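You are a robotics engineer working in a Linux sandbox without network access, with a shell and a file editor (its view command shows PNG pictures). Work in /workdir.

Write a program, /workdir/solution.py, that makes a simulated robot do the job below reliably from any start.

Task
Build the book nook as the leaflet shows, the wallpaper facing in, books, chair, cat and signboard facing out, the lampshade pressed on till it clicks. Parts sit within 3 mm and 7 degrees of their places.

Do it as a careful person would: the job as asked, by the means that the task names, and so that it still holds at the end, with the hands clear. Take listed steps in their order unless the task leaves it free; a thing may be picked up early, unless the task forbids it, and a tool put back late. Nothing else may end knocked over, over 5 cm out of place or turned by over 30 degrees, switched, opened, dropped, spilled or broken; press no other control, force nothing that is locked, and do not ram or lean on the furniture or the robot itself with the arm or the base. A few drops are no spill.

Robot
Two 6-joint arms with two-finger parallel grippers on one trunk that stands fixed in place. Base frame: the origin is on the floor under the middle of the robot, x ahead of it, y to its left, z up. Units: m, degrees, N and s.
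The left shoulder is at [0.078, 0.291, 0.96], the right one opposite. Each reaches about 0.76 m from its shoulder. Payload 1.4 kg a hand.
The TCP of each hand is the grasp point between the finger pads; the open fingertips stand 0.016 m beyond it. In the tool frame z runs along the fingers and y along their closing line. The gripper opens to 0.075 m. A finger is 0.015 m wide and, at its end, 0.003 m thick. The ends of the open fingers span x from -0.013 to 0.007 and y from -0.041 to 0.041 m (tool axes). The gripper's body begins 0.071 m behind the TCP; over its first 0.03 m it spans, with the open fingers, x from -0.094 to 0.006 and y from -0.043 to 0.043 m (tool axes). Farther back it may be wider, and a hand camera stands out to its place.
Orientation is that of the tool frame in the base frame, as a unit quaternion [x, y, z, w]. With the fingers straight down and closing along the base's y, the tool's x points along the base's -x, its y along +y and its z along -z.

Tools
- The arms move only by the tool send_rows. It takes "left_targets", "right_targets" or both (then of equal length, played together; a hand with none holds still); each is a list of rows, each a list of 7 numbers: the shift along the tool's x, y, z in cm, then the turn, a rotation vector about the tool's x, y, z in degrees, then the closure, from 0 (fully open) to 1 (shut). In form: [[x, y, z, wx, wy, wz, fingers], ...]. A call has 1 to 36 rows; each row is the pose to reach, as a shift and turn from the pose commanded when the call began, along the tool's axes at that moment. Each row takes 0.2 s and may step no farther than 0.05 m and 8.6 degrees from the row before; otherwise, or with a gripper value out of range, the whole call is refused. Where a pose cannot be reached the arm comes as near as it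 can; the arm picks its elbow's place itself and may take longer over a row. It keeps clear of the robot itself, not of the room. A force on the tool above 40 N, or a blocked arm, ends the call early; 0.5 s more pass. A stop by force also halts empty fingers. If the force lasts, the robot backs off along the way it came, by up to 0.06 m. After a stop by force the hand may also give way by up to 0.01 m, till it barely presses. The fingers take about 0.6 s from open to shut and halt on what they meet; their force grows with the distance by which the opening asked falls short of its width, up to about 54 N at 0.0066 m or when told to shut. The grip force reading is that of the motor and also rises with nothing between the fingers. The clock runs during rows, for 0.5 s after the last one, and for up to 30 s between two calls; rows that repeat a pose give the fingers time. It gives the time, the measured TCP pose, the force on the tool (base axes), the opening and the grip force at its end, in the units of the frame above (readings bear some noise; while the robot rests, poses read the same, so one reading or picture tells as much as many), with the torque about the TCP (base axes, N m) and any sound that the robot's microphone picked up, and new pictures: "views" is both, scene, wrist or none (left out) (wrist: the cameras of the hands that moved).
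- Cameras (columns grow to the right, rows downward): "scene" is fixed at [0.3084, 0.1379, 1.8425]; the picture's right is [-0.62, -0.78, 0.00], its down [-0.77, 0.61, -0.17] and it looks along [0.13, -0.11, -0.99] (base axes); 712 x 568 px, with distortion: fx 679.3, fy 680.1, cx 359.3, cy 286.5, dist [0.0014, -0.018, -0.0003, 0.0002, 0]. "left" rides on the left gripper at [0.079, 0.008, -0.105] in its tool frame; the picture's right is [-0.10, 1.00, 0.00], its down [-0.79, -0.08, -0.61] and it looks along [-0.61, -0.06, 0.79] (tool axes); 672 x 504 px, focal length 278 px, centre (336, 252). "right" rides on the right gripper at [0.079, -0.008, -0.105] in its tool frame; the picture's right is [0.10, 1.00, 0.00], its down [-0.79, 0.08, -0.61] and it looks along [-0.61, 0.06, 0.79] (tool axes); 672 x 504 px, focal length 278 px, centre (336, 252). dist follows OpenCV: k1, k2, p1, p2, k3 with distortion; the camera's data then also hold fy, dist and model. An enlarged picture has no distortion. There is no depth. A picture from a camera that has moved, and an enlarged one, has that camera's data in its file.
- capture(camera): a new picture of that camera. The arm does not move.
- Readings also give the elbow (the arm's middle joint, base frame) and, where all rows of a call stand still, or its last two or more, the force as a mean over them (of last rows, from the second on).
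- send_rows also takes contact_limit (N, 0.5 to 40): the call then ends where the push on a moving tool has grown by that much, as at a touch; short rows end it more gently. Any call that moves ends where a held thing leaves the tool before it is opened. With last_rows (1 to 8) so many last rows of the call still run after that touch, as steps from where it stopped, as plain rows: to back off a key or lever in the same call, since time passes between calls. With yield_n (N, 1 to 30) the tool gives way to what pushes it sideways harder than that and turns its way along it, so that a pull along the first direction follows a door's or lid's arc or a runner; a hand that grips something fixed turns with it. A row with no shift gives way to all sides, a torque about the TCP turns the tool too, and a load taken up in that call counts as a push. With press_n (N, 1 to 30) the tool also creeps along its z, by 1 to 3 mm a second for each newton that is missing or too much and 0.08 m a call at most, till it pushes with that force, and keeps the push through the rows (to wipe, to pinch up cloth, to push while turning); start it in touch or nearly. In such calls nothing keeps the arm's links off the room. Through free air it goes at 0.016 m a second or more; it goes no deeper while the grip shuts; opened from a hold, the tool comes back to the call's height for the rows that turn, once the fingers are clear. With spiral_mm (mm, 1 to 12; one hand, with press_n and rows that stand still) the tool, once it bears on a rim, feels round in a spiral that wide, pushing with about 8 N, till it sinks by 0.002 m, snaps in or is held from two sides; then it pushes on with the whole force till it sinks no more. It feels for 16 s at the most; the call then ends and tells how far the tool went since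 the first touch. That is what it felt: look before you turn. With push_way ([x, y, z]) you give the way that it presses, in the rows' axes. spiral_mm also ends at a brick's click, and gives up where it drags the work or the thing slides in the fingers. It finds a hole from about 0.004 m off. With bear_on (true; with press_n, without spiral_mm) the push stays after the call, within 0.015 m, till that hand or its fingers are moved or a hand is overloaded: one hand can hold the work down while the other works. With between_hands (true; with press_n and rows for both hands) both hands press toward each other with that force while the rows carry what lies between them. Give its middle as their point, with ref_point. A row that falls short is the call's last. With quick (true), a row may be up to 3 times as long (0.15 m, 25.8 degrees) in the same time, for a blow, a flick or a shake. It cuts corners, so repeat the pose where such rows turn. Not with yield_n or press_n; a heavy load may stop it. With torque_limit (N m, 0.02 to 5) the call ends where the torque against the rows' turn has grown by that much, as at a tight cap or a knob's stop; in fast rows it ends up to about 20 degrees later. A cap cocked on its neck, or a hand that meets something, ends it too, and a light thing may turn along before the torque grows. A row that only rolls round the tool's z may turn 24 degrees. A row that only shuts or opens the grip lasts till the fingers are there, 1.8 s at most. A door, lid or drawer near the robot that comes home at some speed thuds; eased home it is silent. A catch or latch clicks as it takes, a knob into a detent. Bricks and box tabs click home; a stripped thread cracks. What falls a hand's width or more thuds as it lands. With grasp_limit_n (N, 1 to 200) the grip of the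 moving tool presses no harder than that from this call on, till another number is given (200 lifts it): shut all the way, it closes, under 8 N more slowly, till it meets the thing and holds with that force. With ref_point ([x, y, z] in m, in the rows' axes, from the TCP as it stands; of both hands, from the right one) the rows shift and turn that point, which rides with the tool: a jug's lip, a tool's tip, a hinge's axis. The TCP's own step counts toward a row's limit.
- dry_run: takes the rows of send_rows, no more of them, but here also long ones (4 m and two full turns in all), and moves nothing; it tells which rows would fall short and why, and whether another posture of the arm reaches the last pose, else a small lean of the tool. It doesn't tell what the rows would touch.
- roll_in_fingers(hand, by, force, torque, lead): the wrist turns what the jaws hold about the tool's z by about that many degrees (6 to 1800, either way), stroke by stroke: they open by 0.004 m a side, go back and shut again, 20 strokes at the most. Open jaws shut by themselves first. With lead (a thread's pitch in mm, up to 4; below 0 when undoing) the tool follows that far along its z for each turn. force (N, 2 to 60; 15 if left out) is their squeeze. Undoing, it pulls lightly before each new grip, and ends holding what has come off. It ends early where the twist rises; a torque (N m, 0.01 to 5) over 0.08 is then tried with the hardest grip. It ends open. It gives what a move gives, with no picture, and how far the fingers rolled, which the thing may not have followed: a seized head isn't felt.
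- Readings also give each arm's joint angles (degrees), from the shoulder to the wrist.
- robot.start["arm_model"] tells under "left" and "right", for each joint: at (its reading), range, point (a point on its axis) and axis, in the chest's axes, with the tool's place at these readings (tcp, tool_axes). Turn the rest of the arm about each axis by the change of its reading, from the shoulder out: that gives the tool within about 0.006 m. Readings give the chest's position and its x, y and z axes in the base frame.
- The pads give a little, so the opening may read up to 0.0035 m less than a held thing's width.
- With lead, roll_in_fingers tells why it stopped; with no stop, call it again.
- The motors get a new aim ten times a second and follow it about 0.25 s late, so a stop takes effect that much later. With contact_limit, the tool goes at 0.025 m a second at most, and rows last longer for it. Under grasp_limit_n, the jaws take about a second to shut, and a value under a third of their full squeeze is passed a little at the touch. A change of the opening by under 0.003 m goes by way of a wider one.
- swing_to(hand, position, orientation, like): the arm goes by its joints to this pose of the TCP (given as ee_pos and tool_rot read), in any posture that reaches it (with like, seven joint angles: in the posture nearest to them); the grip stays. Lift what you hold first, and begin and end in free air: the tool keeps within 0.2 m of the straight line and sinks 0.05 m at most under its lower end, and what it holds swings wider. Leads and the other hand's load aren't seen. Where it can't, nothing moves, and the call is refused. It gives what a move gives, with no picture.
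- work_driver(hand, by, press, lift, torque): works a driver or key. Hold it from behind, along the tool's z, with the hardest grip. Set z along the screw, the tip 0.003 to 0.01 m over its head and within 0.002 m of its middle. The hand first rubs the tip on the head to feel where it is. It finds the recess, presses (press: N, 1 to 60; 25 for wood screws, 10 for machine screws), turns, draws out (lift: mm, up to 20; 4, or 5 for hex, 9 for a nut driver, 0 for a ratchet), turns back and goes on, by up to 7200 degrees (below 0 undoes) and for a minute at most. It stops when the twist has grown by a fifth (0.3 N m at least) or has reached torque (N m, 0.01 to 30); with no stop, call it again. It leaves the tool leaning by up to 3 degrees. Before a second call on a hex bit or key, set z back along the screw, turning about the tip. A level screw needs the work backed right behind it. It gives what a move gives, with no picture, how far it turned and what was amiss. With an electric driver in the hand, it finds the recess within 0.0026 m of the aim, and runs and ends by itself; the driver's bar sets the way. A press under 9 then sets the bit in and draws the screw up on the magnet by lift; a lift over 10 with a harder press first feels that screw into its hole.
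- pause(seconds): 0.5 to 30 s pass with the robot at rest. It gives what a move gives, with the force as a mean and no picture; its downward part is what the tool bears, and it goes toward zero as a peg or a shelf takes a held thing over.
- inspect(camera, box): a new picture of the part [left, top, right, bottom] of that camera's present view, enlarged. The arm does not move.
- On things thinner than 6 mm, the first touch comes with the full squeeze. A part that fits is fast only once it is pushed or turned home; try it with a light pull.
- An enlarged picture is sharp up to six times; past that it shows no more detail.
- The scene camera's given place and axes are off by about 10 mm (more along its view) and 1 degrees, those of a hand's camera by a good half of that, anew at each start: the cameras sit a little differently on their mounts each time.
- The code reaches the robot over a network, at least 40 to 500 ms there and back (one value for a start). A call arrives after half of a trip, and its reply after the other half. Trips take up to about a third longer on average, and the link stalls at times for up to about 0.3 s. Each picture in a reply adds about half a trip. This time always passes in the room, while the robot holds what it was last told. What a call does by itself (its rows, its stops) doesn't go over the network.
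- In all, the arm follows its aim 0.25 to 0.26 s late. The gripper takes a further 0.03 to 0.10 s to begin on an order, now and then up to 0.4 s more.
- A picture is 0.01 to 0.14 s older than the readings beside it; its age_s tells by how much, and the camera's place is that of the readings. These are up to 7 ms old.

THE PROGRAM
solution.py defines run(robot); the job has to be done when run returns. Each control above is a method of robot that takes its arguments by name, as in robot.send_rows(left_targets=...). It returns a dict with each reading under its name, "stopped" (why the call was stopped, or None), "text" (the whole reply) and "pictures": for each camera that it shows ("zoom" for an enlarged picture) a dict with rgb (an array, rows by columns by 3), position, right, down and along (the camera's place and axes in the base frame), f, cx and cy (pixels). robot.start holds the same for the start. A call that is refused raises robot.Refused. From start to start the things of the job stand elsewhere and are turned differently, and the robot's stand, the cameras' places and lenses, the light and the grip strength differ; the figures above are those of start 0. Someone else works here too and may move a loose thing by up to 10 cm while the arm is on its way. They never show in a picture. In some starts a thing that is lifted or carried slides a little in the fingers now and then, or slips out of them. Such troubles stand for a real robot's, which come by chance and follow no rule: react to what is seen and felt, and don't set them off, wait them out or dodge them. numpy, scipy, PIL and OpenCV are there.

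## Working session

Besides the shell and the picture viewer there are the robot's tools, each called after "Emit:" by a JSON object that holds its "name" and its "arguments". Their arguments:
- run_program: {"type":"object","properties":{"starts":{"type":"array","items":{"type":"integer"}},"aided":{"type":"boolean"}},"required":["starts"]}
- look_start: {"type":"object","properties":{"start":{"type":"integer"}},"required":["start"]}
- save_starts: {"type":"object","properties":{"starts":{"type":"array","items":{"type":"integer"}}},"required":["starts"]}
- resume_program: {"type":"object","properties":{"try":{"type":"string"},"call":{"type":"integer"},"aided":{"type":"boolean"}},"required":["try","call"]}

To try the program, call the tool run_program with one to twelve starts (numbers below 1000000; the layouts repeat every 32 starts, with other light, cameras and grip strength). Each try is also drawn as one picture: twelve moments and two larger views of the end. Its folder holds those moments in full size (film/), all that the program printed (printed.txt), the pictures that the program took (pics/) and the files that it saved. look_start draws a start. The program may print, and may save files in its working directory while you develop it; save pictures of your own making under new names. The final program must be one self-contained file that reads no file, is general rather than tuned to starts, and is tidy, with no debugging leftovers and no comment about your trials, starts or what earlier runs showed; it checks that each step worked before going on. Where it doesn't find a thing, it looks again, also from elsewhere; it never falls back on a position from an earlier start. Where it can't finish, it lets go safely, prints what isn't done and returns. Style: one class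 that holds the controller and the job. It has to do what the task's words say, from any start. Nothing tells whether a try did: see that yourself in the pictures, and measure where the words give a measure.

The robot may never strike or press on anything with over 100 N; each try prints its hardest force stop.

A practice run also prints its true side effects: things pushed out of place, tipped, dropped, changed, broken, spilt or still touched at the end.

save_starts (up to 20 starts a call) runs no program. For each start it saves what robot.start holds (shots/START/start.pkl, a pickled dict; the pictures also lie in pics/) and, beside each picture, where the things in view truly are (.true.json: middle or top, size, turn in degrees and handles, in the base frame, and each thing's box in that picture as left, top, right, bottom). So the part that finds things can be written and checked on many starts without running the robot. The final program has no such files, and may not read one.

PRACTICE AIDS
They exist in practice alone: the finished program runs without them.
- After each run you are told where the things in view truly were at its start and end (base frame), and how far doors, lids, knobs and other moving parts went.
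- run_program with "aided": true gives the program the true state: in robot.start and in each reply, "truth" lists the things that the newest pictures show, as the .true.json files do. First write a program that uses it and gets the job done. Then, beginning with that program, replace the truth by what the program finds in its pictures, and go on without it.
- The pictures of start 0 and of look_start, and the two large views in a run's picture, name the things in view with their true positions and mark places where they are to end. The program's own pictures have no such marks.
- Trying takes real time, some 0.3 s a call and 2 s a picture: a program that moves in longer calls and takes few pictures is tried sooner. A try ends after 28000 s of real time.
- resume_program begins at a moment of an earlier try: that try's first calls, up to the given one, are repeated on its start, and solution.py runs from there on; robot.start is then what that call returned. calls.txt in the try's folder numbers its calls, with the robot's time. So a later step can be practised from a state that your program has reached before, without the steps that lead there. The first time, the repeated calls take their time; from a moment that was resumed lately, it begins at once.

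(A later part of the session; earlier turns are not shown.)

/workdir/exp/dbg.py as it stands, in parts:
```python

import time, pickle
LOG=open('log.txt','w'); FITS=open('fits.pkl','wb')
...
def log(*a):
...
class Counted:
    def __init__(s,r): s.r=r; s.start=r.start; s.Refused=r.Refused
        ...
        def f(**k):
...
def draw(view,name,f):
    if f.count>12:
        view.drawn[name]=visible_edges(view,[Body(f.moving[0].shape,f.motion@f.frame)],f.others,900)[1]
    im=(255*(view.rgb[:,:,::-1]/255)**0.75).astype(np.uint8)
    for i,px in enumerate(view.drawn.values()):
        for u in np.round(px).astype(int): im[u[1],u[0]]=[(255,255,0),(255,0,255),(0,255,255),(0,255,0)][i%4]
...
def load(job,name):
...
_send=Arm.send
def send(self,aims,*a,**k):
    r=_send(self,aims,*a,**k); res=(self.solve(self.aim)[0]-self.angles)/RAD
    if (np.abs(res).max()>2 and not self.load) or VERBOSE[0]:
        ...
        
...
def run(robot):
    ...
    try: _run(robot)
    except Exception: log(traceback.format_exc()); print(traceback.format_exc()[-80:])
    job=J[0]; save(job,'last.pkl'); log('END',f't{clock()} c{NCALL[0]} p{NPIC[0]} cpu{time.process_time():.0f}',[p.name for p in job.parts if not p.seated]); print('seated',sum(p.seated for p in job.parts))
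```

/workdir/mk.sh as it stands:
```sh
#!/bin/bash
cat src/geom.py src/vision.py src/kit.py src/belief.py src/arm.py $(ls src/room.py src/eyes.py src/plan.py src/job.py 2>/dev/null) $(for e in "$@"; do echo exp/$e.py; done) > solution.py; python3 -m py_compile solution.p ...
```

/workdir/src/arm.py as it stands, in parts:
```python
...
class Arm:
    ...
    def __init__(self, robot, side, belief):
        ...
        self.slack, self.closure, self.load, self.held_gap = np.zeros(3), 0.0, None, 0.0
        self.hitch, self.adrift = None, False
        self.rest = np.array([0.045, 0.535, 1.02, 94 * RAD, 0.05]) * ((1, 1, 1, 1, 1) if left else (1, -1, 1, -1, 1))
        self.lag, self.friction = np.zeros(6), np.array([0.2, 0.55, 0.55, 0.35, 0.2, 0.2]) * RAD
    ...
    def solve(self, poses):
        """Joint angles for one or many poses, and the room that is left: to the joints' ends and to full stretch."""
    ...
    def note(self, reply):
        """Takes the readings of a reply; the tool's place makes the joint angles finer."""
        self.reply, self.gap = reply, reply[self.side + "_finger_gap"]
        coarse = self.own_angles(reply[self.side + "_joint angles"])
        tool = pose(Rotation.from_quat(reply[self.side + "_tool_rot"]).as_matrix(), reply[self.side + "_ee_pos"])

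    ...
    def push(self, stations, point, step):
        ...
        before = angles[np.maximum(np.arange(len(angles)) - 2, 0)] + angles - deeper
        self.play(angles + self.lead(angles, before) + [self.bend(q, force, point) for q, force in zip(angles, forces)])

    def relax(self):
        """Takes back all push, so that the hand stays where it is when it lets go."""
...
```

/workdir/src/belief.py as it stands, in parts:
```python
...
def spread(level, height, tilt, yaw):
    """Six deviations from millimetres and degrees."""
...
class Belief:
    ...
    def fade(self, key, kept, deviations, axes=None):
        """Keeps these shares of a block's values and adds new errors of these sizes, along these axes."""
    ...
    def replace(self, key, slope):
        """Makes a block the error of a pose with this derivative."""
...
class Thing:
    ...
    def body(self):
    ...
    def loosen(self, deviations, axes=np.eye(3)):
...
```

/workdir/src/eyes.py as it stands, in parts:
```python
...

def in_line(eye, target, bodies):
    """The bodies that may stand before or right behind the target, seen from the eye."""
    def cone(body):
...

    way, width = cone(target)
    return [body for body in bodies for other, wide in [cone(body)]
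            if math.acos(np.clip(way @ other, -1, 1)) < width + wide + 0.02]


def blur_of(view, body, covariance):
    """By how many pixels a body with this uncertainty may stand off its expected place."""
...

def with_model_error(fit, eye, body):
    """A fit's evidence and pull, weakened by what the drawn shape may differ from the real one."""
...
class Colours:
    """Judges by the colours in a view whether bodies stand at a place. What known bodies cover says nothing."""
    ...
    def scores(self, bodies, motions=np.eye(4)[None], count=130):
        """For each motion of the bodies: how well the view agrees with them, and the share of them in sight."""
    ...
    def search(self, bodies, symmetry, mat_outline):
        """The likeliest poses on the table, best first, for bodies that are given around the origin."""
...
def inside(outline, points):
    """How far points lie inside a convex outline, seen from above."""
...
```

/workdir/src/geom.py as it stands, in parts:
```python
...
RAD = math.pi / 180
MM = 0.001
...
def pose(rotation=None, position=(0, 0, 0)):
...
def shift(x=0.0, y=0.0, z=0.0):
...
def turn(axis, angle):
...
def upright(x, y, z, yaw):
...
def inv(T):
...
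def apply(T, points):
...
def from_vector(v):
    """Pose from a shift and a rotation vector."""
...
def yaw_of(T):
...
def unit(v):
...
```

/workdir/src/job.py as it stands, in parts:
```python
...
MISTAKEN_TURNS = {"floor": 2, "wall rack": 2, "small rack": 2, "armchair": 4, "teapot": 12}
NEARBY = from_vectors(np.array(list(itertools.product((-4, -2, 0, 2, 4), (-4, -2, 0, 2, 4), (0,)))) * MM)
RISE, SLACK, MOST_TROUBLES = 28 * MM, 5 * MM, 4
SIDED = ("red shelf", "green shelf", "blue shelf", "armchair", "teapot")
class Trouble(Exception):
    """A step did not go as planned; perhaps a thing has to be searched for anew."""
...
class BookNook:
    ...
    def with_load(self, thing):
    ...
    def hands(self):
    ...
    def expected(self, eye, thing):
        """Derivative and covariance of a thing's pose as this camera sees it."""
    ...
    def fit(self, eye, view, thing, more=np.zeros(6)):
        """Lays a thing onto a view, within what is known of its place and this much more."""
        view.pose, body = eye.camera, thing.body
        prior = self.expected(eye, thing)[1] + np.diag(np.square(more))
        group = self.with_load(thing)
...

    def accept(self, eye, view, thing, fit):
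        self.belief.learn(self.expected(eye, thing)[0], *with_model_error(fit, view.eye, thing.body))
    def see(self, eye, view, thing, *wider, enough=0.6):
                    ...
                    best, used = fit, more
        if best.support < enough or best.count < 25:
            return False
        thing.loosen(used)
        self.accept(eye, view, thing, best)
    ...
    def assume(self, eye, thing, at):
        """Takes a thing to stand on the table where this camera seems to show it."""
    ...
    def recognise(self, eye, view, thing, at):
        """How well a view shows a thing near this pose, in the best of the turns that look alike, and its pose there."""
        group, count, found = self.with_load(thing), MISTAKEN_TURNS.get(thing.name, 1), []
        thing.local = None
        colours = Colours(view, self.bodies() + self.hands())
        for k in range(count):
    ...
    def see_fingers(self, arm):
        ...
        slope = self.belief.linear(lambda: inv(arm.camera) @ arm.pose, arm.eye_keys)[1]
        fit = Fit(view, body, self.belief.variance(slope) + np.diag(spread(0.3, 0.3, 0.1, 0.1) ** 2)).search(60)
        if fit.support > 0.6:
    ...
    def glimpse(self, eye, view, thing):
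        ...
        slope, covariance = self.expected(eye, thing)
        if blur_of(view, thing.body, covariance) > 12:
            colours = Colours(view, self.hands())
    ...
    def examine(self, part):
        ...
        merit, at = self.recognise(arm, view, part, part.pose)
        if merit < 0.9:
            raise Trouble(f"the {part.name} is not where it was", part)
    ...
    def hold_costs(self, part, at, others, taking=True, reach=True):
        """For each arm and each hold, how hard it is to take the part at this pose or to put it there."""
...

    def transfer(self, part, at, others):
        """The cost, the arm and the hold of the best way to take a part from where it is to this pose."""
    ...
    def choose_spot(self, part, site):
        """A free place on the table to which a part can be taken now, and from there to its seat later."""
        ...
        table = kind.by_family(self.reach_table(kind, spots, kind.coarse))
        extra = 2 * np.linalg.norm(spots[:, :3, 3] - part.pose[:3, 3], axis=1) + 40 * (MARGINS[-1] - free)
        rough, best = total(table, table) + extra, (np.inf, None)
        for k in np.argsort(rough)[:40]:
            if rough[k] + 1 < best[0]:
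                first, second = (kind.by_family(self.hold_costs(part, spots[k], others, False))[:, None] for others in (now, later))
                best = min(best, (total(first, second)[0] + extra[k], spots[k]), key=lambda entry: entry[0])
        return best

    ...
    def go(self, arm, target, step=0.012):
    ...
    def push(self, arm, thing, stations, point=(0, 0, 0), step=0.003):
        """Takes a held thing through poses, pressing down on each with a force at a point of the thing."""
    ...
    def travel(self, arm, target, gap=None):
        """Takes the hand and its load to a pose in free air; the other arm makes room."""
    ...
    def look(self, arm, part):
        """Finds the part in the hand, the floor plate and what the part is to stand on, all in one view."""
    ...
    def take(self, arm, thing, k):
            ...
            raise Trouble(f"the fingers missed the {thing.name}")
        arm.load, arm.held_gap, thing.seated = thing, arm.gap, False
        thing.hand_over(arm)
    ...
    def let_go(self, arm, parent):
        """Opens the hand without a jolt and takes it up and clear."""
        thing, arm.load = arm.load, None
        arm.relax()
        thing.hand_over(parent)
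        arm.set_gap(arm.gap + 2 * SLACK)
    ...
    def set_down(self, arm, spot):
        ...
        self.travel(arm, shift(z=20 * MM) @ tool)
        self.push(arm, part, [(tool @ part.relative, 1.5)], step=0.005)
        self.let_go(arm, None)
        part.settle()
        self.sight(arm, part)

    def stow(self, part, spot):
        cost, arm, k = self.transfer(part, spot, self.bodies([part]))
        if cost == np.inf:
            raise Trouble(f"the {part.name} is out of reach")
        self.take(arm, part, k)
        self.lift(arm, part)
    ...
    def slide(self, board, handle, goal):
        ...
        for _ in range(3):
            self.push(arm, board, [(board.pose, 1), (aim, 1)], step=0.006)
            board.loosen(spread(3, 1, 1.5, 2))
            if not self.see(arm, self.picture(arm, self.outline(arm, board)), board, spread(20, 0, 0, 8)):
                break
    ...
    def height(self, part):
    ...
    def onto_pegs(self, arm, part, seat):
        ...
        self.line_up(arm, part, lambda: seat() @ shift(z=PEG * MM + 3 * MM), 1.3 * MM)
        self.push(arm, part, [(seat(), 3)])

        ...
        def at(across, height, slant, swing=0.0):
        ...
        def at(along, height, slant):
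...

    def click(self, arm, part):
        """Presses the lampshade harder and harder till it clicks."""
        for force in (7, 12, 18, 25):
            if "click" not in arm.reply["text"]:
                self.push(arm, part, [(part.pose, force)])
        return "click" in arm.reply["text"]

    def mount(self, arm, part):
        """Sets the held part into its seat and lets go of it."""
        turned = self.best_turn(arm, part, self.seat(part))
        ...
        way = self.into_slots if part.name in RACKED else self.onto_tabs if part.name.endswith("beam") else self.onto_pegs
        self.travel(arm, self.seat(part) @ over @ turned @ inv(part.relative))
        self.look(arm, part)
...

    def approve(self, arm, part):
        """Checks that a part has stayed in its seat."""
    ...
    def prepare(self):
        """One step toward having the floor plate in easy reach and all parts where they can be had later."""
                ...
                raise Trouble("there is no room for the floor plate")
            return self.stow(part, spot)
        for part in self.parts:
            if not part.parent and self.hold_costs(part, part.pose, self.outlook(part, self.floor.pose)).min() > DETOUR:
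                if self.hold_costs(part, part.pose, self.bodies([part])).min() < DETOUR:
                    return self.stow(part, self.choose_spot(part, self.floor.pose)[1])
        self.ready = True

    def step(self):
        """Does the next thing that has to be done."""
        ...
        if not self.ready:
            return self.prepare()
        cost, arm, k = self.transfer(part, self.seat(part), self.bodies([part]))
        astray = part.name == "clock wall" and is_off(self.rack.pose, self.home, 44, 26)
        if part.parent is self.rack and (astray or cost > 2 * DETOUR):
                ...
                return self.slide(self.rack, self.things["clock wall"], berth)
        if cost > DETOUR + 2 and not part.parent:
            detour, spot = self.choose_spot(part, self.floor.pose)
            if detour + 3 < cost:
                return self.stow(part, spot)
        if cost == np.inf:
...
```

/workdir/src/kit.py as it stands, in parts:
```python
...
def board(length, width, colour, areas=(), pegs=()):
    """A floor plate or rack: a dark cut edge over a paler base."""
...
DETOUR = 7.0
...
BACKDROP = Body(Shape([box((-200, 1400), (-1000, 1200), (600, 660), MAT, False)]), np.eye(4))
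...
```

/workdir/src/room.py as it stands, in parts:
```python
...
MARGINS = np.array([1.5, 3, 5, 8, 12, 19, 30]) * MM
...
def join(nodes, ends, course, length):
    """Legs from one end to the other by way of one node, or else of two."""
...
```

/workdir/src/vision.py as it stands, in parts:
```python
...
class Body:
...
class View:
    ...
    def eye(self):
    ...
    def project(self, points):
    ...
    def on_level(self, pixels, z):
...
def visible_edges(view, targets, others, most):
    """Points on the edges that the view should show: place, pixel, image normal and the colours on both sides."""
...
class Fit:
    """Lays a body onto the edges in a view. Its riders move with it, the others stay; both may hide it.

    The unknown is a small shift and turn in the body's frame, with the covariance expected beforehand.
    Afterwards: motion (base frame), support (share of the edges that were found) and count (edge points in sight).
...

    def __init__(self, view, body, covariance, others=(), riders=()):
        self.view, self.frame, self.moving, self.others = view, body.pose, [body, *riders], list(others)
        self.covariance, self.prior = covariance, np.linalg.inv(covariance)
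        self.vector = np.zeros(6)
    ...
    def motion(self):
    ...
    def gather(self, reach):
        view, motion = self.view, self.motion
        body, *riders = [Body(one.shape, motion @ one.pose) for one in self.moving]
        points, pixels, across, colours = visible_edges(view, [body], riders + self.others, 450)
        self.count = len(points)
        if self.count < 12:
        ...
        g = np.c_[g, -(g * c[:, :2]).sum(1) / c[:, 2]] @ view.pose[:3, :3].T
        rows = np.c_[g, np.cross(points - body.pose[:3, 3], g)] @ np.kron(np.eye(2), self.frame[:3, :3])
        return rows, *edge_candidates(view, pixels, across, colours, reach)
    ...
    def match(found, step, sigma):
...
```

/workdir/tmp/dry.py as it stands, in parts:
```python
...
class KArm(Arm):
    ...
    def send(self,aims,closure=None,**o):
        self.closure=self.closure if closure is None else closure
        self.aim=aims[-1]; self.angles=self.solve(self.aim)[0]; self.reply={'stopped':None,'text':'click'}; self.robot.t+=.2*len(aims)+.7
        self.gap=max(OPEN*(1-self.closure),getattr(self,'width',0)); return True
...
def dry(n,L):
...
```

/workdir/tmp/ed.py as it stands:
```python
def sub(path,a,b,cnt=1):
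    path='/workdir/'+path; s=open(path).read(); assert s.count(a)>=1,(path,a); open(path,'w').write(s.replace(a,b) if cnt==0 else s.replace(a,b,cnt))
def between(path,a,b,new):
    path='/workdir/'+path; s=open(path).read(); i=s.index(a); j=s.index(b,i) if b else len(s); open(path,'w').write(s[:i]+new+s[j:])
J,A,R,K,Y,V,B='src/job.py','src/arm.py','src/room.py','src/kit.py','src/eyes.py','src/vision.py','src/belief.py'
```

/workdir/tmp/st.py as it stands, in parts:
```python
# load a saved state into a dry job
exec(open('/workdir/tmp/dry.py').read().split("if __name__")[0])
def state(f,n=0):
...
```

```bash
cd /workdir && cat > tmp/x.py <<'EOF'
exec(open('/workdir/tmp/ed.py').read())
# composite fit
sub(V,'''    """Lays a body onto the edges in a view. Its riders move with it, the others stay; both may hide it.
''','''    """Lays bodies that move as one onto the edges in a view. Riders move with them, the others stay; both may hide them.
''')
sub(V,'''    def __init__(self, view, body, covariance, others=(), riders=()):
        self.view, self.frame, self.moving, self.others = view, body.pose, [body, *riders], list(others)
''','''    def __init__(self, view, bodies, covariance, others=(), riders=()):
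        self.view, self.frame, self.bodies, self.riders, self.others = view, bodies[0].pose, bodies, riders, list(others)
''')
sub(V,"in the body's frame","in the first body's frame")
sub(V,'''        body, *riders = [Body(one.shape, motion @ one.pose) for one in self.moving]
        points, pixels, across, colours = visible_edges(view, [body], riders + self.others, 450)
''','''        bodies, riders = ([Body(one.shape, motion @ one.pose) for one in some] for some in (self.bodies, self.riders))
        points, pixels, across, colours = visible_edges(view, bodies, riders + self.others, 450 + 50 * len(bodies))
''')
sub(V,'points - body.pose[:3, 3], g)','points - bodies[0].pose[:3, 3], g)')
sub(Y,'def in_line(eye, target, bodies):','def in_line(eye, targets, bodies):')
sub(Y,'right behind the target,','right behind the targets,')
sub(Y,'''    way, width = cone(target)
    return [body for body in bodies for other, wide in [cone(body)]
            if math.acos(np.clip(way @ other, -1, 1)) < width + wide + 0.02]''','''    cones = [cone(target) for target in targets]
    return [body for body in bodies for other, wide in [cone(body)]
            if any(math.acos(np.clip(way @ other, -1, 1)) < width + wide + 0.02 for way, width in cones)]''')
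between(J,'        view.pose, body = eye.camera, thing.body\n','    def accept','''        view.pose, group = eye.camera, self.with_load(thing)
        prior = self.expected(eye, thing)[1] + np.diag(np.square(more))
        bodies = [thing.body] + [one.body for one in group[1:] if one.seated]
        others = in_line(view.eye, bodies, self.bodies(group) + self.hands()) + [BACKDROP]
        fit = Fit(view, bodies, prior, others, [one.body for one in group[1:] if not one.seated])
        return fit.search(int(np.clip(3 * min(blur_of(view, body, prior @ np.eye(6), thing.pose) for body in bodies), 6, 90)))

    def colour(self, view, thing, motion):
        """How well the colours in a view agree with a thing after this motion; at most 0.6."""
        group = self.with_load(thing)
        colours = Colours(view, in_line(view.eye, [thing.body], self.bodies(group) + self.hands()))
        return min(colours.scores([Body(one.shape, motion @ one.pose) for one in group], count=250)[0][0], 0.6)

''')
sub(J,'min(blur_of(view, body, prior @ np.eye(6), thing.pose) for body in bodies)','blur_of(view, bodies, prior)')
sub(J,'blur_of(view, thing.body, covariance)','blur_of(view, [thing.body], covariance)')
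between(Y,'def blur_of','def with_model_error','''def blur_of(view, bodies, covariance):
    """By how many pixels bodies may stand off their expected place, with this uncertainty of the first."""
    root, frame = np.linalg.cholesky(covariance), bodies[0].pose
    corners = np.concatenate([apply(inv(frame) @ body.pose, body.shape.corners) for body in bodies])
    pixels = view.project(apply(frame, corners))
    seen = view.inside(pixels, -150) | ~view.inside(pixels, -150).any()
    shifts = [view.project(apply(frame @ from_vector(0.1 * v), corners)) - pixels for v in root.T]
    return float(np.median(10 * np.sqrt(np.square(shifts).sum((0, 2)))[seen]))


''')
sub(J,'fit = Fit(view, body, self.belief.variance','fit = Fit(view, [body], self.belief.variance')
sub(J,'''        if best.support < enough or best.count < 25:
            return False
''','''        if best.count < 25 or best.support < enough and (best.support < 0.3 or not thing.parent is None and thing.parent.name == "x"
                                                         or best.support + self.colour(view, thing, best.motion) < 0.8):
            return False
''')
sub(J,''' and (best.support < 0.3 or not thing.parent is None and thing.parent.name == "x"
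                                                         or best.support + self.colour(view, thing, best.motion) < 0.8):''',''' and (
                best.support < 0.3 or best.support + self.colour(view, thing, best.motion) < 0.8):''')
between(J,'        group, count, found = self.with_load(thing), MISTAKEN','        thing.local = None\n        return max(found','''        count, found = MISTAKEN_TURNS.get(thing.name, 1), []
        for k in range(count):
            self.assume(eye, thing, at @ turn(2, 2 * math.pi * k / count))
            fit = self.fit(eye, view, thing)
            there = fit.motion @ thing.pose
            place = view.on_level(view.project(there[:3, 3]), at[2, 3])
            merit = (fit.count > 25) * (fit.support + self.colour(view, thing, fit.motion))
            found.append((merit, upright(*place, yaw_of(there))))
''')
sub(J,'if merit < 0.9:','if merit < 0.75:')
# pushing
sub(A,'''for q, force in zip(angles, forces)])
''','''for q, force in zip(angles, forces)])
        self.belief.fade(self.side + " slop", np.full(6, 0.7), np.full(6, 0.12 * RAD))
''')
sub(A,'''        self.reply, self.gap = reply, reply[self.side + "_finger_gap"]
''','''        self.reply, self.gap = reply, reply[self.side + "_finger_gap"]
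        self.snapped |= any(sound in reply["text"].partition("heard")[2] for sound in ("snap", "click"))
''')
sub(A,'self.hitch, self.adrift = None, False\n        self.rest','self.hitch, self.adrift, self.snapped = None, False, False\n        self.rest')
sub(J,'self.push(arm, part, [(seat(), 3)])','self.push(arm, part, [(seat(), 0), (seat(), 3)])')
sub(J,'[(tool @ part.relative, 1.5)]','[(tool @ part.relative, 0), (tool @ part.relative, 1.5)]')
between(J,'    def click(self','    def mount','''    def click(self, arm, part):
        """Presses the lampshade harder and harder till it clicks."""
        seat = part.pose
        for force in (8, 12, 16, 20):
            if not arm.snapped:
                self.push(arm, part, [(seat, force)])
        arm.relax()

''')
between(J,'''        self.travel(arm, self.seat(part) @ over @ turned''','    def approve','''        if not (part.name == "lampshade" and arm.snapped):
            self.travel(arm, self.seat(part) @ over @ turned @ inv(part.relative))
            self.look(arm, part)
            for offset in (0, 0, 1.5, -1.5, 0, 3, -3):
                aside = shift(*offset * MM * unit(arm.pose[:3, 0] * (1, 1, 0)))
                way(arm, part, lambda: aside @ self.seat(part) @ turned)
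                arm.relax()
                self.floor.loosen(spread(0.4, 0, 0, 0.2))
                self.look(arm, part)
                if part.name == "lampshade" and self.height(part) < 3.7 * MM:
                    self.click(arm, part)
                if arm.snapped if part.name == "lampshade" else self.height(part) < 0.45 * part.kind.depth:
                    break
                self.go(arm, shift(z=12 * MM) @ arm.pose)
            else:
                raise Trouble(f"the {part.name} does not go into its seat")
        self.let_go(arm, self.floor)
        self.approve(arm, part)

''')
sub(J,'''        thing, arm.load = arm.load, None
        arm.relax()
''','''        thing, arm.load = arm.load, None
''')
sub(J,'''step=0.005)
        self.let_go(arm, None)''','''step=0.005)
        arm.relax()
        self.let_go(arm, None)''')
sub(J,'''step=0.006)
            board.loosen''','''step=0.006)
            arm.relax()
            board.loosen''')
sub(J,'arm.load, arm.held_gap, thing.seated = thing, arm.gap, False','arm.load, arm.held_gap, arm.snapped, thing.seated = thing, arm.gap, False, False')
# blockers
sub(J,'''    def stow(self, part, spot):
''','''    def hindrance(self, part):
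        """A loose part that had better be moved before this one is taken, if there is one."""
        near = [one for one in self.parts if one is not part and not one.parent
                and math.dist(one.pose[:3, 3], part.pose[:3, 3]) < 0.25]
        fixed = self.bodies([part] + near)
        costs = self.hold_costs(part, part.pose, fixed)
        some = np.isfinite(costs)
        extras = np.array([self.hold_costs(part, part.pose, fixed + [one.body])[some] - costs[some] for one in near])
        if extras.size:
            extras = extras[:, np.argmin(costs[some] + np.minimum(extras, 4).sum(0))]
            options = [(self.take_cost(one), k) for k, one in enumerate(near) if extras[k] > 4]
            return near[min(options)[1]] if options else None

    def bring_out(self, part, waiting=()):
        """Takes a part to a handy spot; or first one of the parts that hinder that."""
        other = self.take_cost(part) > DETOUR and self.hindrance(part)
        if other and other not in waiting:
            return self.bring_out(other, [*waiting, part])
        self.stow(part, self.choose_spot(part, self.site)[1])

    def stow(self, part, spot):
''')
sub(J,'''        cost, arm, k = self.transfer(part, spot, self.bodies([part]))
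        if cost == np.inf:
            raise Trouble(f"the {part.name} is out of reach")
''','''        if spot is None:
            raise Trouble(f"the {part.name} is out of reach")
        _, arm, k = self.transfer(part, spot, self.bodies([part]))
''')
sub(J,'''    def transfer(self, part''','''    def take_cost(self, part):
        return self.hold_costs(part, part.pose, self.bodies([part])).min()

    def transfer(self, part''')
sub(J,'''+ 40 * (MARGINS[-1] - free)
''','''+ 40 * (MARGINS[-1] - free)
        for one, arm in itertools.product(self.parts, self.arms):
            far = one.pose[:2, 3] - arm.base[:2]
            if one is not part and not one.parent and 0.56 < np.linalg.norm(far) < 0.72:
                along, across = ((one.pose[:2, 3] - spots[:, :2, 3]) @ np.c_[far, far[::-1] * (1, -1)] / np.linalg.norm(far)).T
                extra += 3 * ((along > 0) & (along < 0.19) & (np.abs(across) < 0.06 + kind.shape.high[0]))
''')
sub(J,'''                if self.hold_costs(part, part.pose, self.bodies([part])).min() < DETOUR:
                    return self.stow(part, self.choose_spot(part, self.floor.pose)[1])
''','''                if self.take_cost(part) < DETOUR or self.hindrance(part):
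                    return self.bring_out(part)
''')
sub(J,'''        if cost > DETOUR + 2 and not part.parent:
''','''        if cost > DETOUR + 2 and not part.parent:
            if self.take_cost(part) > DETOUR and self.hindrance(part):
                return self.bring_out(part)
''')
sub(J,'''                return self.stow(part, spot)
        for part in self.parts:''' if 0 else 'MOST_TROUBLES = 28 * MM, 5 * MM, 4','MOST_TROUBLES = 28 * MM, 5 * MM, 6')
sub('exp/dbg.py','[Body(f.moving[0].shape,f.motion@f.frame)]','[Body(b.shape,f.motion@b.pose) for b in f.bodies]')
sub('exp/dbg.py','''    r=_send(self,aims,*a,**k);''','''    q0,a0,lag,fr=self.angles,self.solve(self.aim)[0],self.lag,self.friction
    r=_send(self,aims,*a,**k)
    pickle.dump(dict(side=self.side,call=NCALL[0],q0=q0,a0=a0,aims=self.solve(np.array(aims))[0],q=self.angles,lag=lag,fr=fr,load=getattr(self.load,'name',None),by=sys._getframe(2).f_code.co_name,F=self.reply[self.side+'_force']),SENDS); SENDS.flush()
   ''')
sub('exp/dbg.py',"import time, pickle","import time, pickle, sys; SENDS=open('sends.pkl','wb')")
sub('exp/dbg.py',"log(traceback.format_exc());","log('Traceback',traceback.format_exc()[-700:]);")
sub('tmp/dry.py',"self.reply={'stopped':None,'text':'click'};","self.reply={'stopped':None,'text':'click'}; self.snapped=self.load is not None and self.load.name=='lampshade' and abs(self.load.pose[2,3]-.817)<.002;")
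EOF
python3 tmp/x.py && grep -n "self.site\b" src/job.py | cut -c1-140; cat > tmp/x.py <<'EOF'
exec(open('/workdir/tmp/st.py').read())
job=state('/workdir/runs/017_start32/s0125.pkl')
for a in job.arms: a.snapped=False
for _ in range(5): job.step()
print(job.line)
EOF
python3 tmp/x.py
```

```text
30:        self.site, self.home, self.berth, self.ready = None, None, None, False
407:        berths = self.berths(homeward, [] if self.ready else self.lane(self.floor, self.site))
415:            puts = kind.by_family(self.hold_costs(wall, self.site @ kind.seat, self.nook(wall, self.site), False))
606:        self.stow(part, self.choose_spot(part, self.site)[1])
734:        if self.site is None:
736:            self.site = self.choose_site()
740:        if is_off(self.floor.pose, self.site, 12, 6):
741:            options = [(*self.choose_spot(thing, self.site), thing) for thing in self.in_lane(self.site) if thing in self.parts]
743:                return self.slide(self.floor, self.floor, self.site)
['table di r l30 c0.3 STOW[ 0.61 -0.11]', 'red shel r l53 c5.2 STOW[0.37 0.22]', 'red shel l l15 c0.2+0.1+0.0', 'green sh l l8 c0.3+0.8+0.0', 'blue she l l38 c1.4+0.1+0.1']
```

```bash
cd /workdir && cat > tmp/x.py <<'EOF'
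exec(open('/workdir/tmp/ed.py').read())
sub(J,'''            return self.prepare()
''','''            return self.prepare()
        self.site = self.floor.pose
''')
sub(J,'detour, spot = self.choose_spot(part, self.floor.pose)','detour, spot = self.choose_spot(part, self.site)')
EOF
python3 tmp/x.py; ./mk.sh dbg; (while true; do free -m | awk '/Mem/{print $3}' >> /tmp/mem.txt; sleep 10; done) > /dev/null 2>&1 &
sleep 1; echo started
```

```text
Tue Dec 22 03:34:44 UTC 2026
started
```

Emit:
{"name": "run_program", "arguments": {"starts": [32,33,38,43,41,36]}}

```text
start 32: the program ran to its end; ended at 1336 s after 593 calls; force stops 0; side effects: nook red is still touched; picture: runs/018_start32/film.png
truly, at the start (base frame, m): model floor middle [0.563, 0.114, 0.75], turned -87.0 degrees; model bookshelf middle [0.689, 0.014, 0.757], turned -61.0 degrees; model bookshelf middle [0.419, -0.047, 0.757], turned 50.0 degrees; model bookshelf middle [0.504, -0.09, 0.757], turned -81.0 degrees; model armchair middle [0.451, -0.179, 0.761], turned -162.0 degrees; model pot plant middle [0.481, -0.012, 0.752], turned -46.0 degrees; model lamp stand middle [0.516, -0.154, 0.773], turned 97.0 degrees; model footstool middle [0.652, -0.2, 0.747], turned 1.0 degrees; model table leg middle [0.45, -0.233, 0.754], turned 36.0 degrees; model table disc middle [0.579, -0.053, 0.747], turned -41.0 degrees; model teapot middle [0.668, 0.104, 0.748], turned 168.0 degrees; model window wall middle [0.616, 0.302, 0.809], turned -102.0 degrees; model picture wall middle [0.575, 0.311, 0.813], turned -102.0 degrees; model clock wall middle [0.534, 0.319, 0.813], turned -102.0 degrees; model signboard middle [0.417, 0.447, 0.762], turned -84.0 degrees; model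 railing middle [0.428, 0.342, 0.762], turned -84.0 degrees
truly, at the end (base frame, m): model floor middle [0.502, 0.118, 0.75], turned -87.0 degrees; model bookshelf middle [0.549, 0.157, 0.789], turned -57.0 degrees; model bookshelf middle [0.419, -0.047, 0.757], turned 50.0 degrees; model bookshelf middle [0.504, -0.09, 0.757], turned -81.0 degrees; model armchair middle [0.451, -0.179, 0.761], turned -162.0 degrees; model pot plant middle [0.481, -0.012, 0.752], turned -46.0 degrees; model lamp stand middle [0.516, -0.154, 0.773], turned 97.0 degrees; model footstool middle [0.652, -0.2, 0.747], turned 1.0 degrees; model table leg middle [0.45, -0.233, 0.754], turned 36.0 degrees; model table disc middle [0.579, -0.053, 0.747], turned -41.0 degrees; model teapot middle [0.375, 0.214, 0.748], turned -105.0 degrees; model window wall middle [0.594, 0.359, 0.81], turned -55.0 degrees; model picture wall middle [0.563, 0.336, 0.813], turned -55.0 degrees; model clock wall middle [0.524, 0.31, 0.814], turned -55.0 degrees; model signboard middle [0.417, 0.447, 0.762], turned -84.0 degrees; model railing middle [0.428, 0.342, 0.762], turned -84.0 degrees
 go into its seat")
<run_path>.Trouble: the red shelf does not go into its seat

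seated 0

start 33: the program ran to its end; ended at 848 s after 422 calls; force stops 0; side effects: none; picture: runs/018_start33/film.png
truly, at the start (base frame, m): model floor middle [0.587, -0.024, 0.75], turned -175.0 degrees; model bookshelf middle [0.547, -0.266, 0.757], turned 98.0 degrees; model bookshelf middle [0.644, -0.391, 0.757], turned -79.0 degrees; model bookshelf middle [0.425, -0.265, 0.757], turned 107.0 degrees; model armchair middle [0.542, -0.163, 0.761], turned 114.0 degrees; model pot plant middle [0.559, -0.369, 0.752], turned 11.0 degrees; model lamp stand middle [0.443, -0.183, 0.773], turned -131.0 degrees; model footstool middle [0.391, -0.207, 0.747], turned -74.0 degrees; model table leg middle [0.427, -0.412, 0.754], turned -176.0 degrees; model table disc middle [0.42, -0.359, 0.747], turned -32.0 degrees; model teapot middle [0.49, -0.347, 0.748], turned -160.0 degrees; model window wall middle [0.659, 0.217, 0.809], turned -92.0 degrees; model picture wall middle [0.617, 0.218, 0.813], turned -92.0 degrees; model clock wall middle [0.575, 0.22, 0.813], turned -92.0 degrees; model signboard middle [0.452, 0.286, 0.762], turned -80.0 degrees; model railing middle [0.471, 0.182, 0.762], turned -80.0 degrees
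truly, at the end (base frame, m): model floor middle [0.425, -0.036, 0.75], turned -84.0 degrees; model bookshelf middle [0.463, 0.006, 0.772], turned -84.0 degrees; model bookshelf middle [0.463, 0.006, 0.802], turned -84.0 degrees; model bookshelf middle [0.463, 0.006, 0.832], turned -85.0 degrees; model armchair middle [0.441, -0.054, 0.776], turned -84.0 degrees; model pot plant middle [0.463, 0.005, 0.857], turned 62.0 degrees; model lamp stand middle [0.472, -0.088, 0.788], turned -124.0 degrees; model footstool middle [0.399, -0.059, 0.762], turned 52.0 degrees; model table leg middle [0.414, -0.009, 0.769], turned -48.0 degrees; model table disc middle [0.414, -0.01, 0.786], turned -9.0 degrees; model teapot middle [0.415, -0.009, 0.796], turned -83.0 degrees; model window wall middle [0.625, 0.288, 0.81], turned -34.0 degrees; model picture wall middle [0.599, 0.249, 0.813], turned -34.0 degrees; model clock wall middle [0.576, 0.214, 0.813], turned -34.0 degrees; model signboard middle [0.452, 0.286, 0.762], turned -80.0 degrees; model railing middle [0.369, -0.079, 0.763], turned -84.0 degrees
imensions (has 0, gufunc core with signature (n?,k),(k,m?)->(n?,m?) requires 1)

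seated 13

start 38: the program ran to its end; ended at 1092 s after 475 calls; force stops 0; side effects: none; picture: runs/018_start38/film.png
truly, at the start (base frame, m): model floor middle [0.569, 0.15, 0.75], turned -101.0 degrees; model bookshelf middle [0.657, -0.154, 0.757], turned -16.0 degrees; model bookshelf middle [0.676, 0.003, 0.757], turned 145.0 degrees; model bookshelf middle [0.571, -0.003, 0.757], turned 8.0 degrees; model armchair middle [0.527, -0.144, 0.761], turned -106.0 degrees; model pot plant middle [0.693, 0.159, 0.752], turned 43.0 degrees; model lamp stand middle [0.49, 0.005, 0.773], turned -150.0 degrees; model footstool middle [0.384, -0.152, 0.747], turned 35.0 degrees; model table leg middle [0.445, -0.223, 0.754], turned -63.0 degrees; model table disc middle [0.435, 0.002, 0.747], turned 84.0 degrees; model teapot middle [0.469, -0.084, 0.748], turned -158.0 degrees; model window wall middle [0.612, 0.435, 0.809], turned -65.0 degrees; model picture wall middle [0.574, 0.417, 0.813], turned -65.0 degrees; model clock wall middle [0.536, 0.399, 0.813], turned -65.0 degrees; model signboard middle [0.432, 0.516, 0.762], turned -88.0 degrees; model railing middle [0.435, 0.41, 0.762], turned -88.0 degrees
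truly, at the end (base frame, m): model floor middle [0.503, 0.128, 0.75], turned -89.0 degrees; model bookshelf middle [0.546, 0.166, 0.772], turned -90.0 degrees; model bookshelf middle [0.546, 0.166, 0.802], turned -90.0 degrees; model bookshelf middle [0.546, 0.166, 0.832], turned -90.0 degrees; model armchair middle [0.517, 0.109, 0.776], turned -90.0 degrees; model pot plant middle [0.546, 0.166, 0.857], turned 72.0 degrees; model lamp stand middle [0.545, 0.073, 0.788], turned -121.0 degrees; model footstool middle [0.475, 0.108, 0.762], turned 66.0 degrees; model table leg middle [0.494, 0.156, 0.769], turned -48.0 degrees; model table disc middle [0.494, 0.156, 0.786], turned 129.0 degrees; model teapot middle [0.495, 0.156, 0.796], turned -91.0 degrees; model window wall middle [0.588, 0.424, 0.809], turned -22.0 degrees; model picture wall middle [0.572, 0.386, 0.813], turned -22.0 degrees; model clock wall middle [0.557, 0.347, 0.813], turned -22.0 degrees; model signboard middle [0.432, 0.516, 0.762], turned -88.0 degrees; model railing middle [0.435, 0.41, 0.762], turned -88.0 degrees
imensions (has 0, gufunc core with signature (n?,k),(k,m?)->(n?,m?) requires 1)

seated 11

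start 43: the program ran to its end; ended at 872 s after 364 calls; force stops 0; side effects: nook chair is still touched; picture: runs/018_start43/film.png
truly, at the start (base frame, m): model floor middle [0.553, 0.11, 0.75], turned -91.0 degrees; model bookshelf middle [0.672, 0.285, 0.757], turned 95.0 degrees; model bookshelf middle [0.683, 0.176, 0.757], turned -116.0 degrees; model bookshelf middle [0.519, -0.17, 0.757], turned 102.0 degrees; model armchair middle [0.682, 0.065, 0.761], turned -6.0 degrees; model pot plant middle [0.455, 0.004, 0.752], turned -7.0 degrees; model lamp stand middle [0.592, -0.198, 0.773], turned 28.0 degrees; model footstool middle [0.499, -0.256, 0.747], turned -55.0 degrees; model table leg middle [0.456, -0.096, 0.754], turned -116.0 degrees; model table disc middle [0.431, -0.044, 0.747], turned 89.0 degrees; model teapot middle [0.464, -0.192, 0.748], turned -57.0 degrees; model window wall middle [0.582, 0.301, 0.809], turned -95.0 degrees; model picture wall middle [0.54, 0.305, 0.813], turned -95.0 degrees; model clock wall middle [0.498, 0.309, 0.813], turned -95.0 degrees; model signboard middle [0.393, 0.448, 0.762], turned -89.0 degrees; model railing middle [0.394, 0.342, 0.762], turned -89.0 degrees
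truly, at the end (base frame, m): model floor middle [0.436, 0.124, 0.75], turned -104.0 degrees; model bookshelf middle [0.487, 0.151, 0.772], turned -104.0 degrees; model bookshelf middle [0.487, 0.151, 0.802], turned -104.0 degrees; model bookshelf middle [0.487, 0.151, 0.832], turned -104.0 degrees; model armchair middle [0.445, 0.101, 0.786], turned -103.0 degrees; model pot plant middle [0.487, 0.151, 0.857], turned 9.0 degrees; model lamp stand middle [0.468, 0.023, 0.759], turned 0.0 degrees; model footstool middle [0.499, -0.256, 0.747], turned -55.0 degrees; model table leg middle [0.456, -0.096, 0.754], turned -116.0 degrees; model table disc middle [0.431, -0.044, 0.747], turned 89.0 degrees; model teapot middle [0.464, -0.192, 0.748], turned -57.0 degrees; model window wall middle [0.557, 0.462, 0.809], turned -19.0 degrees; model picture wall middle [0.544, 0.422, 0.813], turned -19.0 degrees; model clock wall middle [0.53, 0.383, 0.813], turned -19.0 degrees; model signboard middle [0.393, 0.448, 0.762], turned -89.0 degrees; model railing middle [0.394, 0.342, 0.762], turned -89.0 degrees
re it was", self.floor)
<run_path>.Trouble: the floor plate is not where it was

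seated 6

start 41: the program ran to its end; ended at 356 s after 107 calls; force stops 0; side effects: none; picture: runs/018_start41/film.png
truly, at the start (base frame, m): model floor middle [0.508, 0.041, 0.75], turned -87.0 degrees; model bookshelf middle [0.378, -0.101, 0.757], turned -174.0 degrees; model bookshelf middle [0.635, 0.22, 0.757], turned -179.0 degrees; model bookshelf middle [0.525, -0.211, 0.757], turned 86.0 degrees; model armchair middle [0.586, -0.111, 0.761], turned -79.0 degrees; model pot plant middle [0.615, -0.059, 0.752], turned 136.0 degrees; model lamp stand middle [0.429, -0.189, 0.773], turned 58.0 degrees; model footstool middle [0.475, -0.314, 0.747], turned -138.0 degrees; model table leg middle [0.354, -0.204, 0.754], turned -30.0 degrees; model table disc middle [0.442, -0.13, 0.747], turned 13.0 degrees; model teapot middle [0.371, -0.059, 0.748], turned 94.0 degrees; model window wall middle [0.53, 0.249, 0.809], turned -89.0 degrees; model picture wall middle [0.488, 0.248, 0.813], turned -89.0 degrees; model clock wall middle [0.446, 0.247, 0.813], turned -89.0 degrees; model signboard middle [0.383, 0.385, 0.762], turned -90.0 degrees; model railing middle [0.383, 0.279, 0.762], turned -90.0 degrees
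truly, at the end (base frame, m): model floor middle [0.508, 0.041, 0.75], turned -87.0 degrees; model bookshelf middle [0.378, -0.101, 0.757], turned -174.0 degrees; model bookshelf middle [0.635, 0.22, 0.757], turned -179.0 degrees; model bookshelf middle [0.525, -0.211, 0.757], turned 86.0 degrees; model armchair middle [0.586, -0.111, 0.761], turned -79.0 degrees; model pot plant middle [0.615, -0.059, 0.752], turned 136.0 degrees; model lamp stand middle [0.429, -0.189, 0.773], turned 58.0 degrees; model footstool middle [0.475, -0.314, 0.747], turned -138.0 degrees; model table leg middle [0.354, -0.204, 0.754], turned -30.0 degrees; model table disc middle [0.442, -0.13, 0.747], turned 13.0 degrees; model teapot middle [0.371, -0.059, 0.748], turned 94.0 degrees; model window wall middle [0.53, 0.249, 0.809], turned -89.0 degrees; model picture wall middle [0.488, 0.249, 0.813], turned -89.0 degrees; model clock wall middle [0.453, 0.377, 0.815], turned -89.0 degrees; model signboard middle [0.383, 0.385, 0.762], turned -90.0 degrees; model railing middle [0.383, 0.279, 0.762], turned -90.0 degrees
imensions (has 0, gufunc core with signature (n?,k),(k,m?)->(n?,m?) requires 1)

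seated 0

start 36: the program ran to its end; ended at 281 s after 80 calls; force stops 0; side effects: none; picture: runs/018_start36/film.png
truly, at the start (base frame, m): model floor middle [0.509, 0.075, 0.75], turned 109.0 degrees; model bookshelf middle [0.435, -0.165, 0.757], turned -148.0 degrees; model bookshelf middle [0.288, -0.178, 0.757], turned 178.0 degrees; model bookshelf middle [0.481, -0.264, 0.757], turned -134.0 degrees; model armchair middle [0.396, -0.293, 0.761], turned 157.0 degrees; model pot plant middle [0.383, -0.093, 0.752], turned 161.0 degrees; model lamp stand middle [0.339, -0.115, 0.773], turned -132.0 degrees; model footstool middle [0.346, -0.18, 0.747], turned -49.0 degrees; model table leg middle [0.551, -0.135, 0.754], turned -72.0 degrees; model table disc middle [0.549, -0.255, 0.747], turned 58.0 degrees; model teapot middle [0.473, -0.075, 0.748], turned 120.0 degrees; model window wall middle [0.544, 0.304, 0.809], turned -74.0 degrees; model picture wall middle [0.504, 0.293, 0.813], turned -74.0 degrees; model clock wall middle [0.464, 0.281, 0.813], turned -74.0 degrees; model signboard middle [0.37, 0.4, 0.762], turned -94.0 degrees; model railing middle [0.363, 0.295, 0.762], turned -94.0 degrees
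truly, at the end (base frame, m): model floor middle [0.509, 0.075, 0.75], turned 109.0 degrees; model bookshelf middle [0.435, -0.165, 0.757], turned -148.0 degrees; model bookshelf middle [0.288, -0.178, 0.757], turned 178.0 degrees; model bookshelf middle [0.481, -0.264, 0.757], turned -134.0 degrees; model armchair middle [0.396, -0.293, 0.761], turned 157.0 degrees; model pot plant middle [0.383, -0.093, 0.752], turned 161.0 degrees; model lamp stand middle [0.339, -0.115, 0.773], turned -132.0 degrees; model footstool middle [0.346, -0.18, 0.747], turned -49.0 degrees; model table leg middle [0.551, -0.135, 0.754], turned -72.0 degrees; model table disc middle [0.549, -0.255, 0.747], turned 58.0 degrees; model teapot middle [0.473, -0.075, 0.748], turned 120.0 degrees; model window wall middle [0.544, 0.304, 0.809], turned -74.0 degrees; model picture wall middle [0.504, 0.293, 0.813], turned -74.0 degrees; model clock wall middle [0.464, 0.281, 0.813], turned -74.0 degrees; model signboard middle [0.37, 0.4, 0.762], turned -94.0 degrees; model railing middle [0.363, 0.295, 0.762], turned -94.0 degrees
imensions (has 0, gufunc core with signature (n?,k),(k,m?)->(n?,m?) requires 1)

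seated 0
```

```bash
cd /workdir; sort -n /tmp/mem.txt | tail -1; cat > tmp/sum.py <<'EOF'
# compact summary of runs: python3 tmp/sum.py 018 [starts]
import sys,glob,re
for d in sorted(glob.glob(f'/workdir/runs/{sys.argv[1]}_start*')):
    n=d.split('start')[1]
    if sys.argv[2:] and n not in sys.argv[2:]: continue
    out=[]; L=open(d+'/log.txt').read().split('\n'); looks=0
    for i,l in enumerate(L):
        s=l.strip()
        if s.startswith('> mount'): looks=0
        if s.startswith('look'): looks+=1
        m=re.search(r' c(\d+)',s); c=m.group(1) if m else ''
        if s.startswith('APPROVE'):
            nm=re.match(r'APPROVE p\d+ (.*?) (True|False)',s); out.append(f'{nm.group(1)[:7]}:{looks}'+('' if nm.group(2)=='True' else ' NOT'+s[nm.end():]))
        elif s.startswith('!!'): out.append('!'+re.sub(r' t\d+','',s[11:]).replace('the ','').replace('; commanded pose is now measured one',''))
        elif s.startswith('> slide'): out.append('slide '+s.split()[2]+'@'+c)
        elif s.startswith('> take'): last=s.split()[3]
        elif s.startswith('> set_down'): out.append('stow '+last)
        elif s.startswith('call') and 'heard' in s and 'snap' not in s: out.append('HEARD'+s[4:60])
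        elif s.startswith('Traceback'):
            e=[x.strip() for x in L[i:] if x.strip()]; k=next((j for j,x in enumerate(e) if x.startswith('END')),len(e))
            if 'Trouble' not in e[k-1]: out.append('EXC '+' / '.join([x.split(', ')[-1] for x in e[:k] if x.startswith('File')][-3:])+' '+e[k-1][:70])
        elif s.startswith('END'): out.append(s[:30])
    print(n,' | '.join(out))
EOF
python3 tmp/sum.py 018
```

```text
1188
32 slide wall@67 | stow front | slide floor@101 | stow teapot | !red shelf does not go into its seat c197 p80 | !red shelf does not go into its seat c259 p101 | !red shelf does not go into its seat c327 p124 | !red shelf does not go into its seat c386 p144 | !red shelf does not go into its seat c448 p165 | !red shelf does not go into its seat c525 p191 | !red shelf does not go into its seat c593 p214 | END t1336 c593 p214 cpu269 ['r
33 slide wall@62 | stow front | !back beam is not where it was c92 p49 | stow back | slide floor@112 | red she:6 | stow green | green s:5 | blue sh:4 | pot pla:3 | lamp st:3 | lampsha:3 | stow armchair | armchai:3 | footsto:3 | table l:4 | table d:3 | teapot:3 | railing:4 | cat:3 | !window wall is not where it was c419 p168 | EXC in transfer / in pose / in relative ValueError: matmul: Input operand 0 does not have enough dimensions (h | END t848 c422 p169 cpu215 ['wi
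36 slide wall@74 | !clock wall is not where it was c77 p48 | slide wall@80 | EXC in slide / in pose / in relative ValueError: matmul: Input operand 0 does not have enough dimensions (h | END t280 c80 p49 cpu133 ['red 
38 slide wall@63 | stow back | slide floor@88 | stow red | red she:5 | stow green | !green shelf does not go into its seat c237 p93 | green s:5 | blue sh:4 | pot pla:4 | lamp st:3 | lampsha:3 | armchai:4 | footsto:6 | table l:4 | table d:5 | !teapot is not where it was c435 p166 | teapot:5 | !railing is not where it was c472 p179 | EXC in transfer / in pose / in relative ValueError: matmul: Input operand 0 does not have enough dimensions (h | END t1091 c475 p180 cpu209 ['r
41 slide wall@64 | !wall rack is not where it was c78 p42 | slide wall@82 | !clock wall has moved c84 p45 | slide wall@87 | !wall rack is not where it was c98 p50 | slide wall@102 | !clock wall is not where it was c104 p53 | slide wall@107 | EXC in slide / in pose / in relative ValueError: matmul: Input operand 0 does not have enough dimensions (h | END t356 c107 p54 cpu137 ['red
43 slide wall@63 | stow front | stow back | slide floor@107 | stow red | red she:7 | green s:3 | blue sh:4 | pot pla:9 | lamp st:5 | lampsha:3 | stow armchair | !floor plate is not where it was c316 p123 | !floor plate is not where it was c324 p126 | !floor plate is not where it was c332 p129 | !floor plate is not where it was c340 p132 | !floor plate is not where it was c348 p135 | !floor plate is not where it was c356 p138 | !floor plate is not where it was c364 p141 | END t871 c364 p141 cpu198 ['ar
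```

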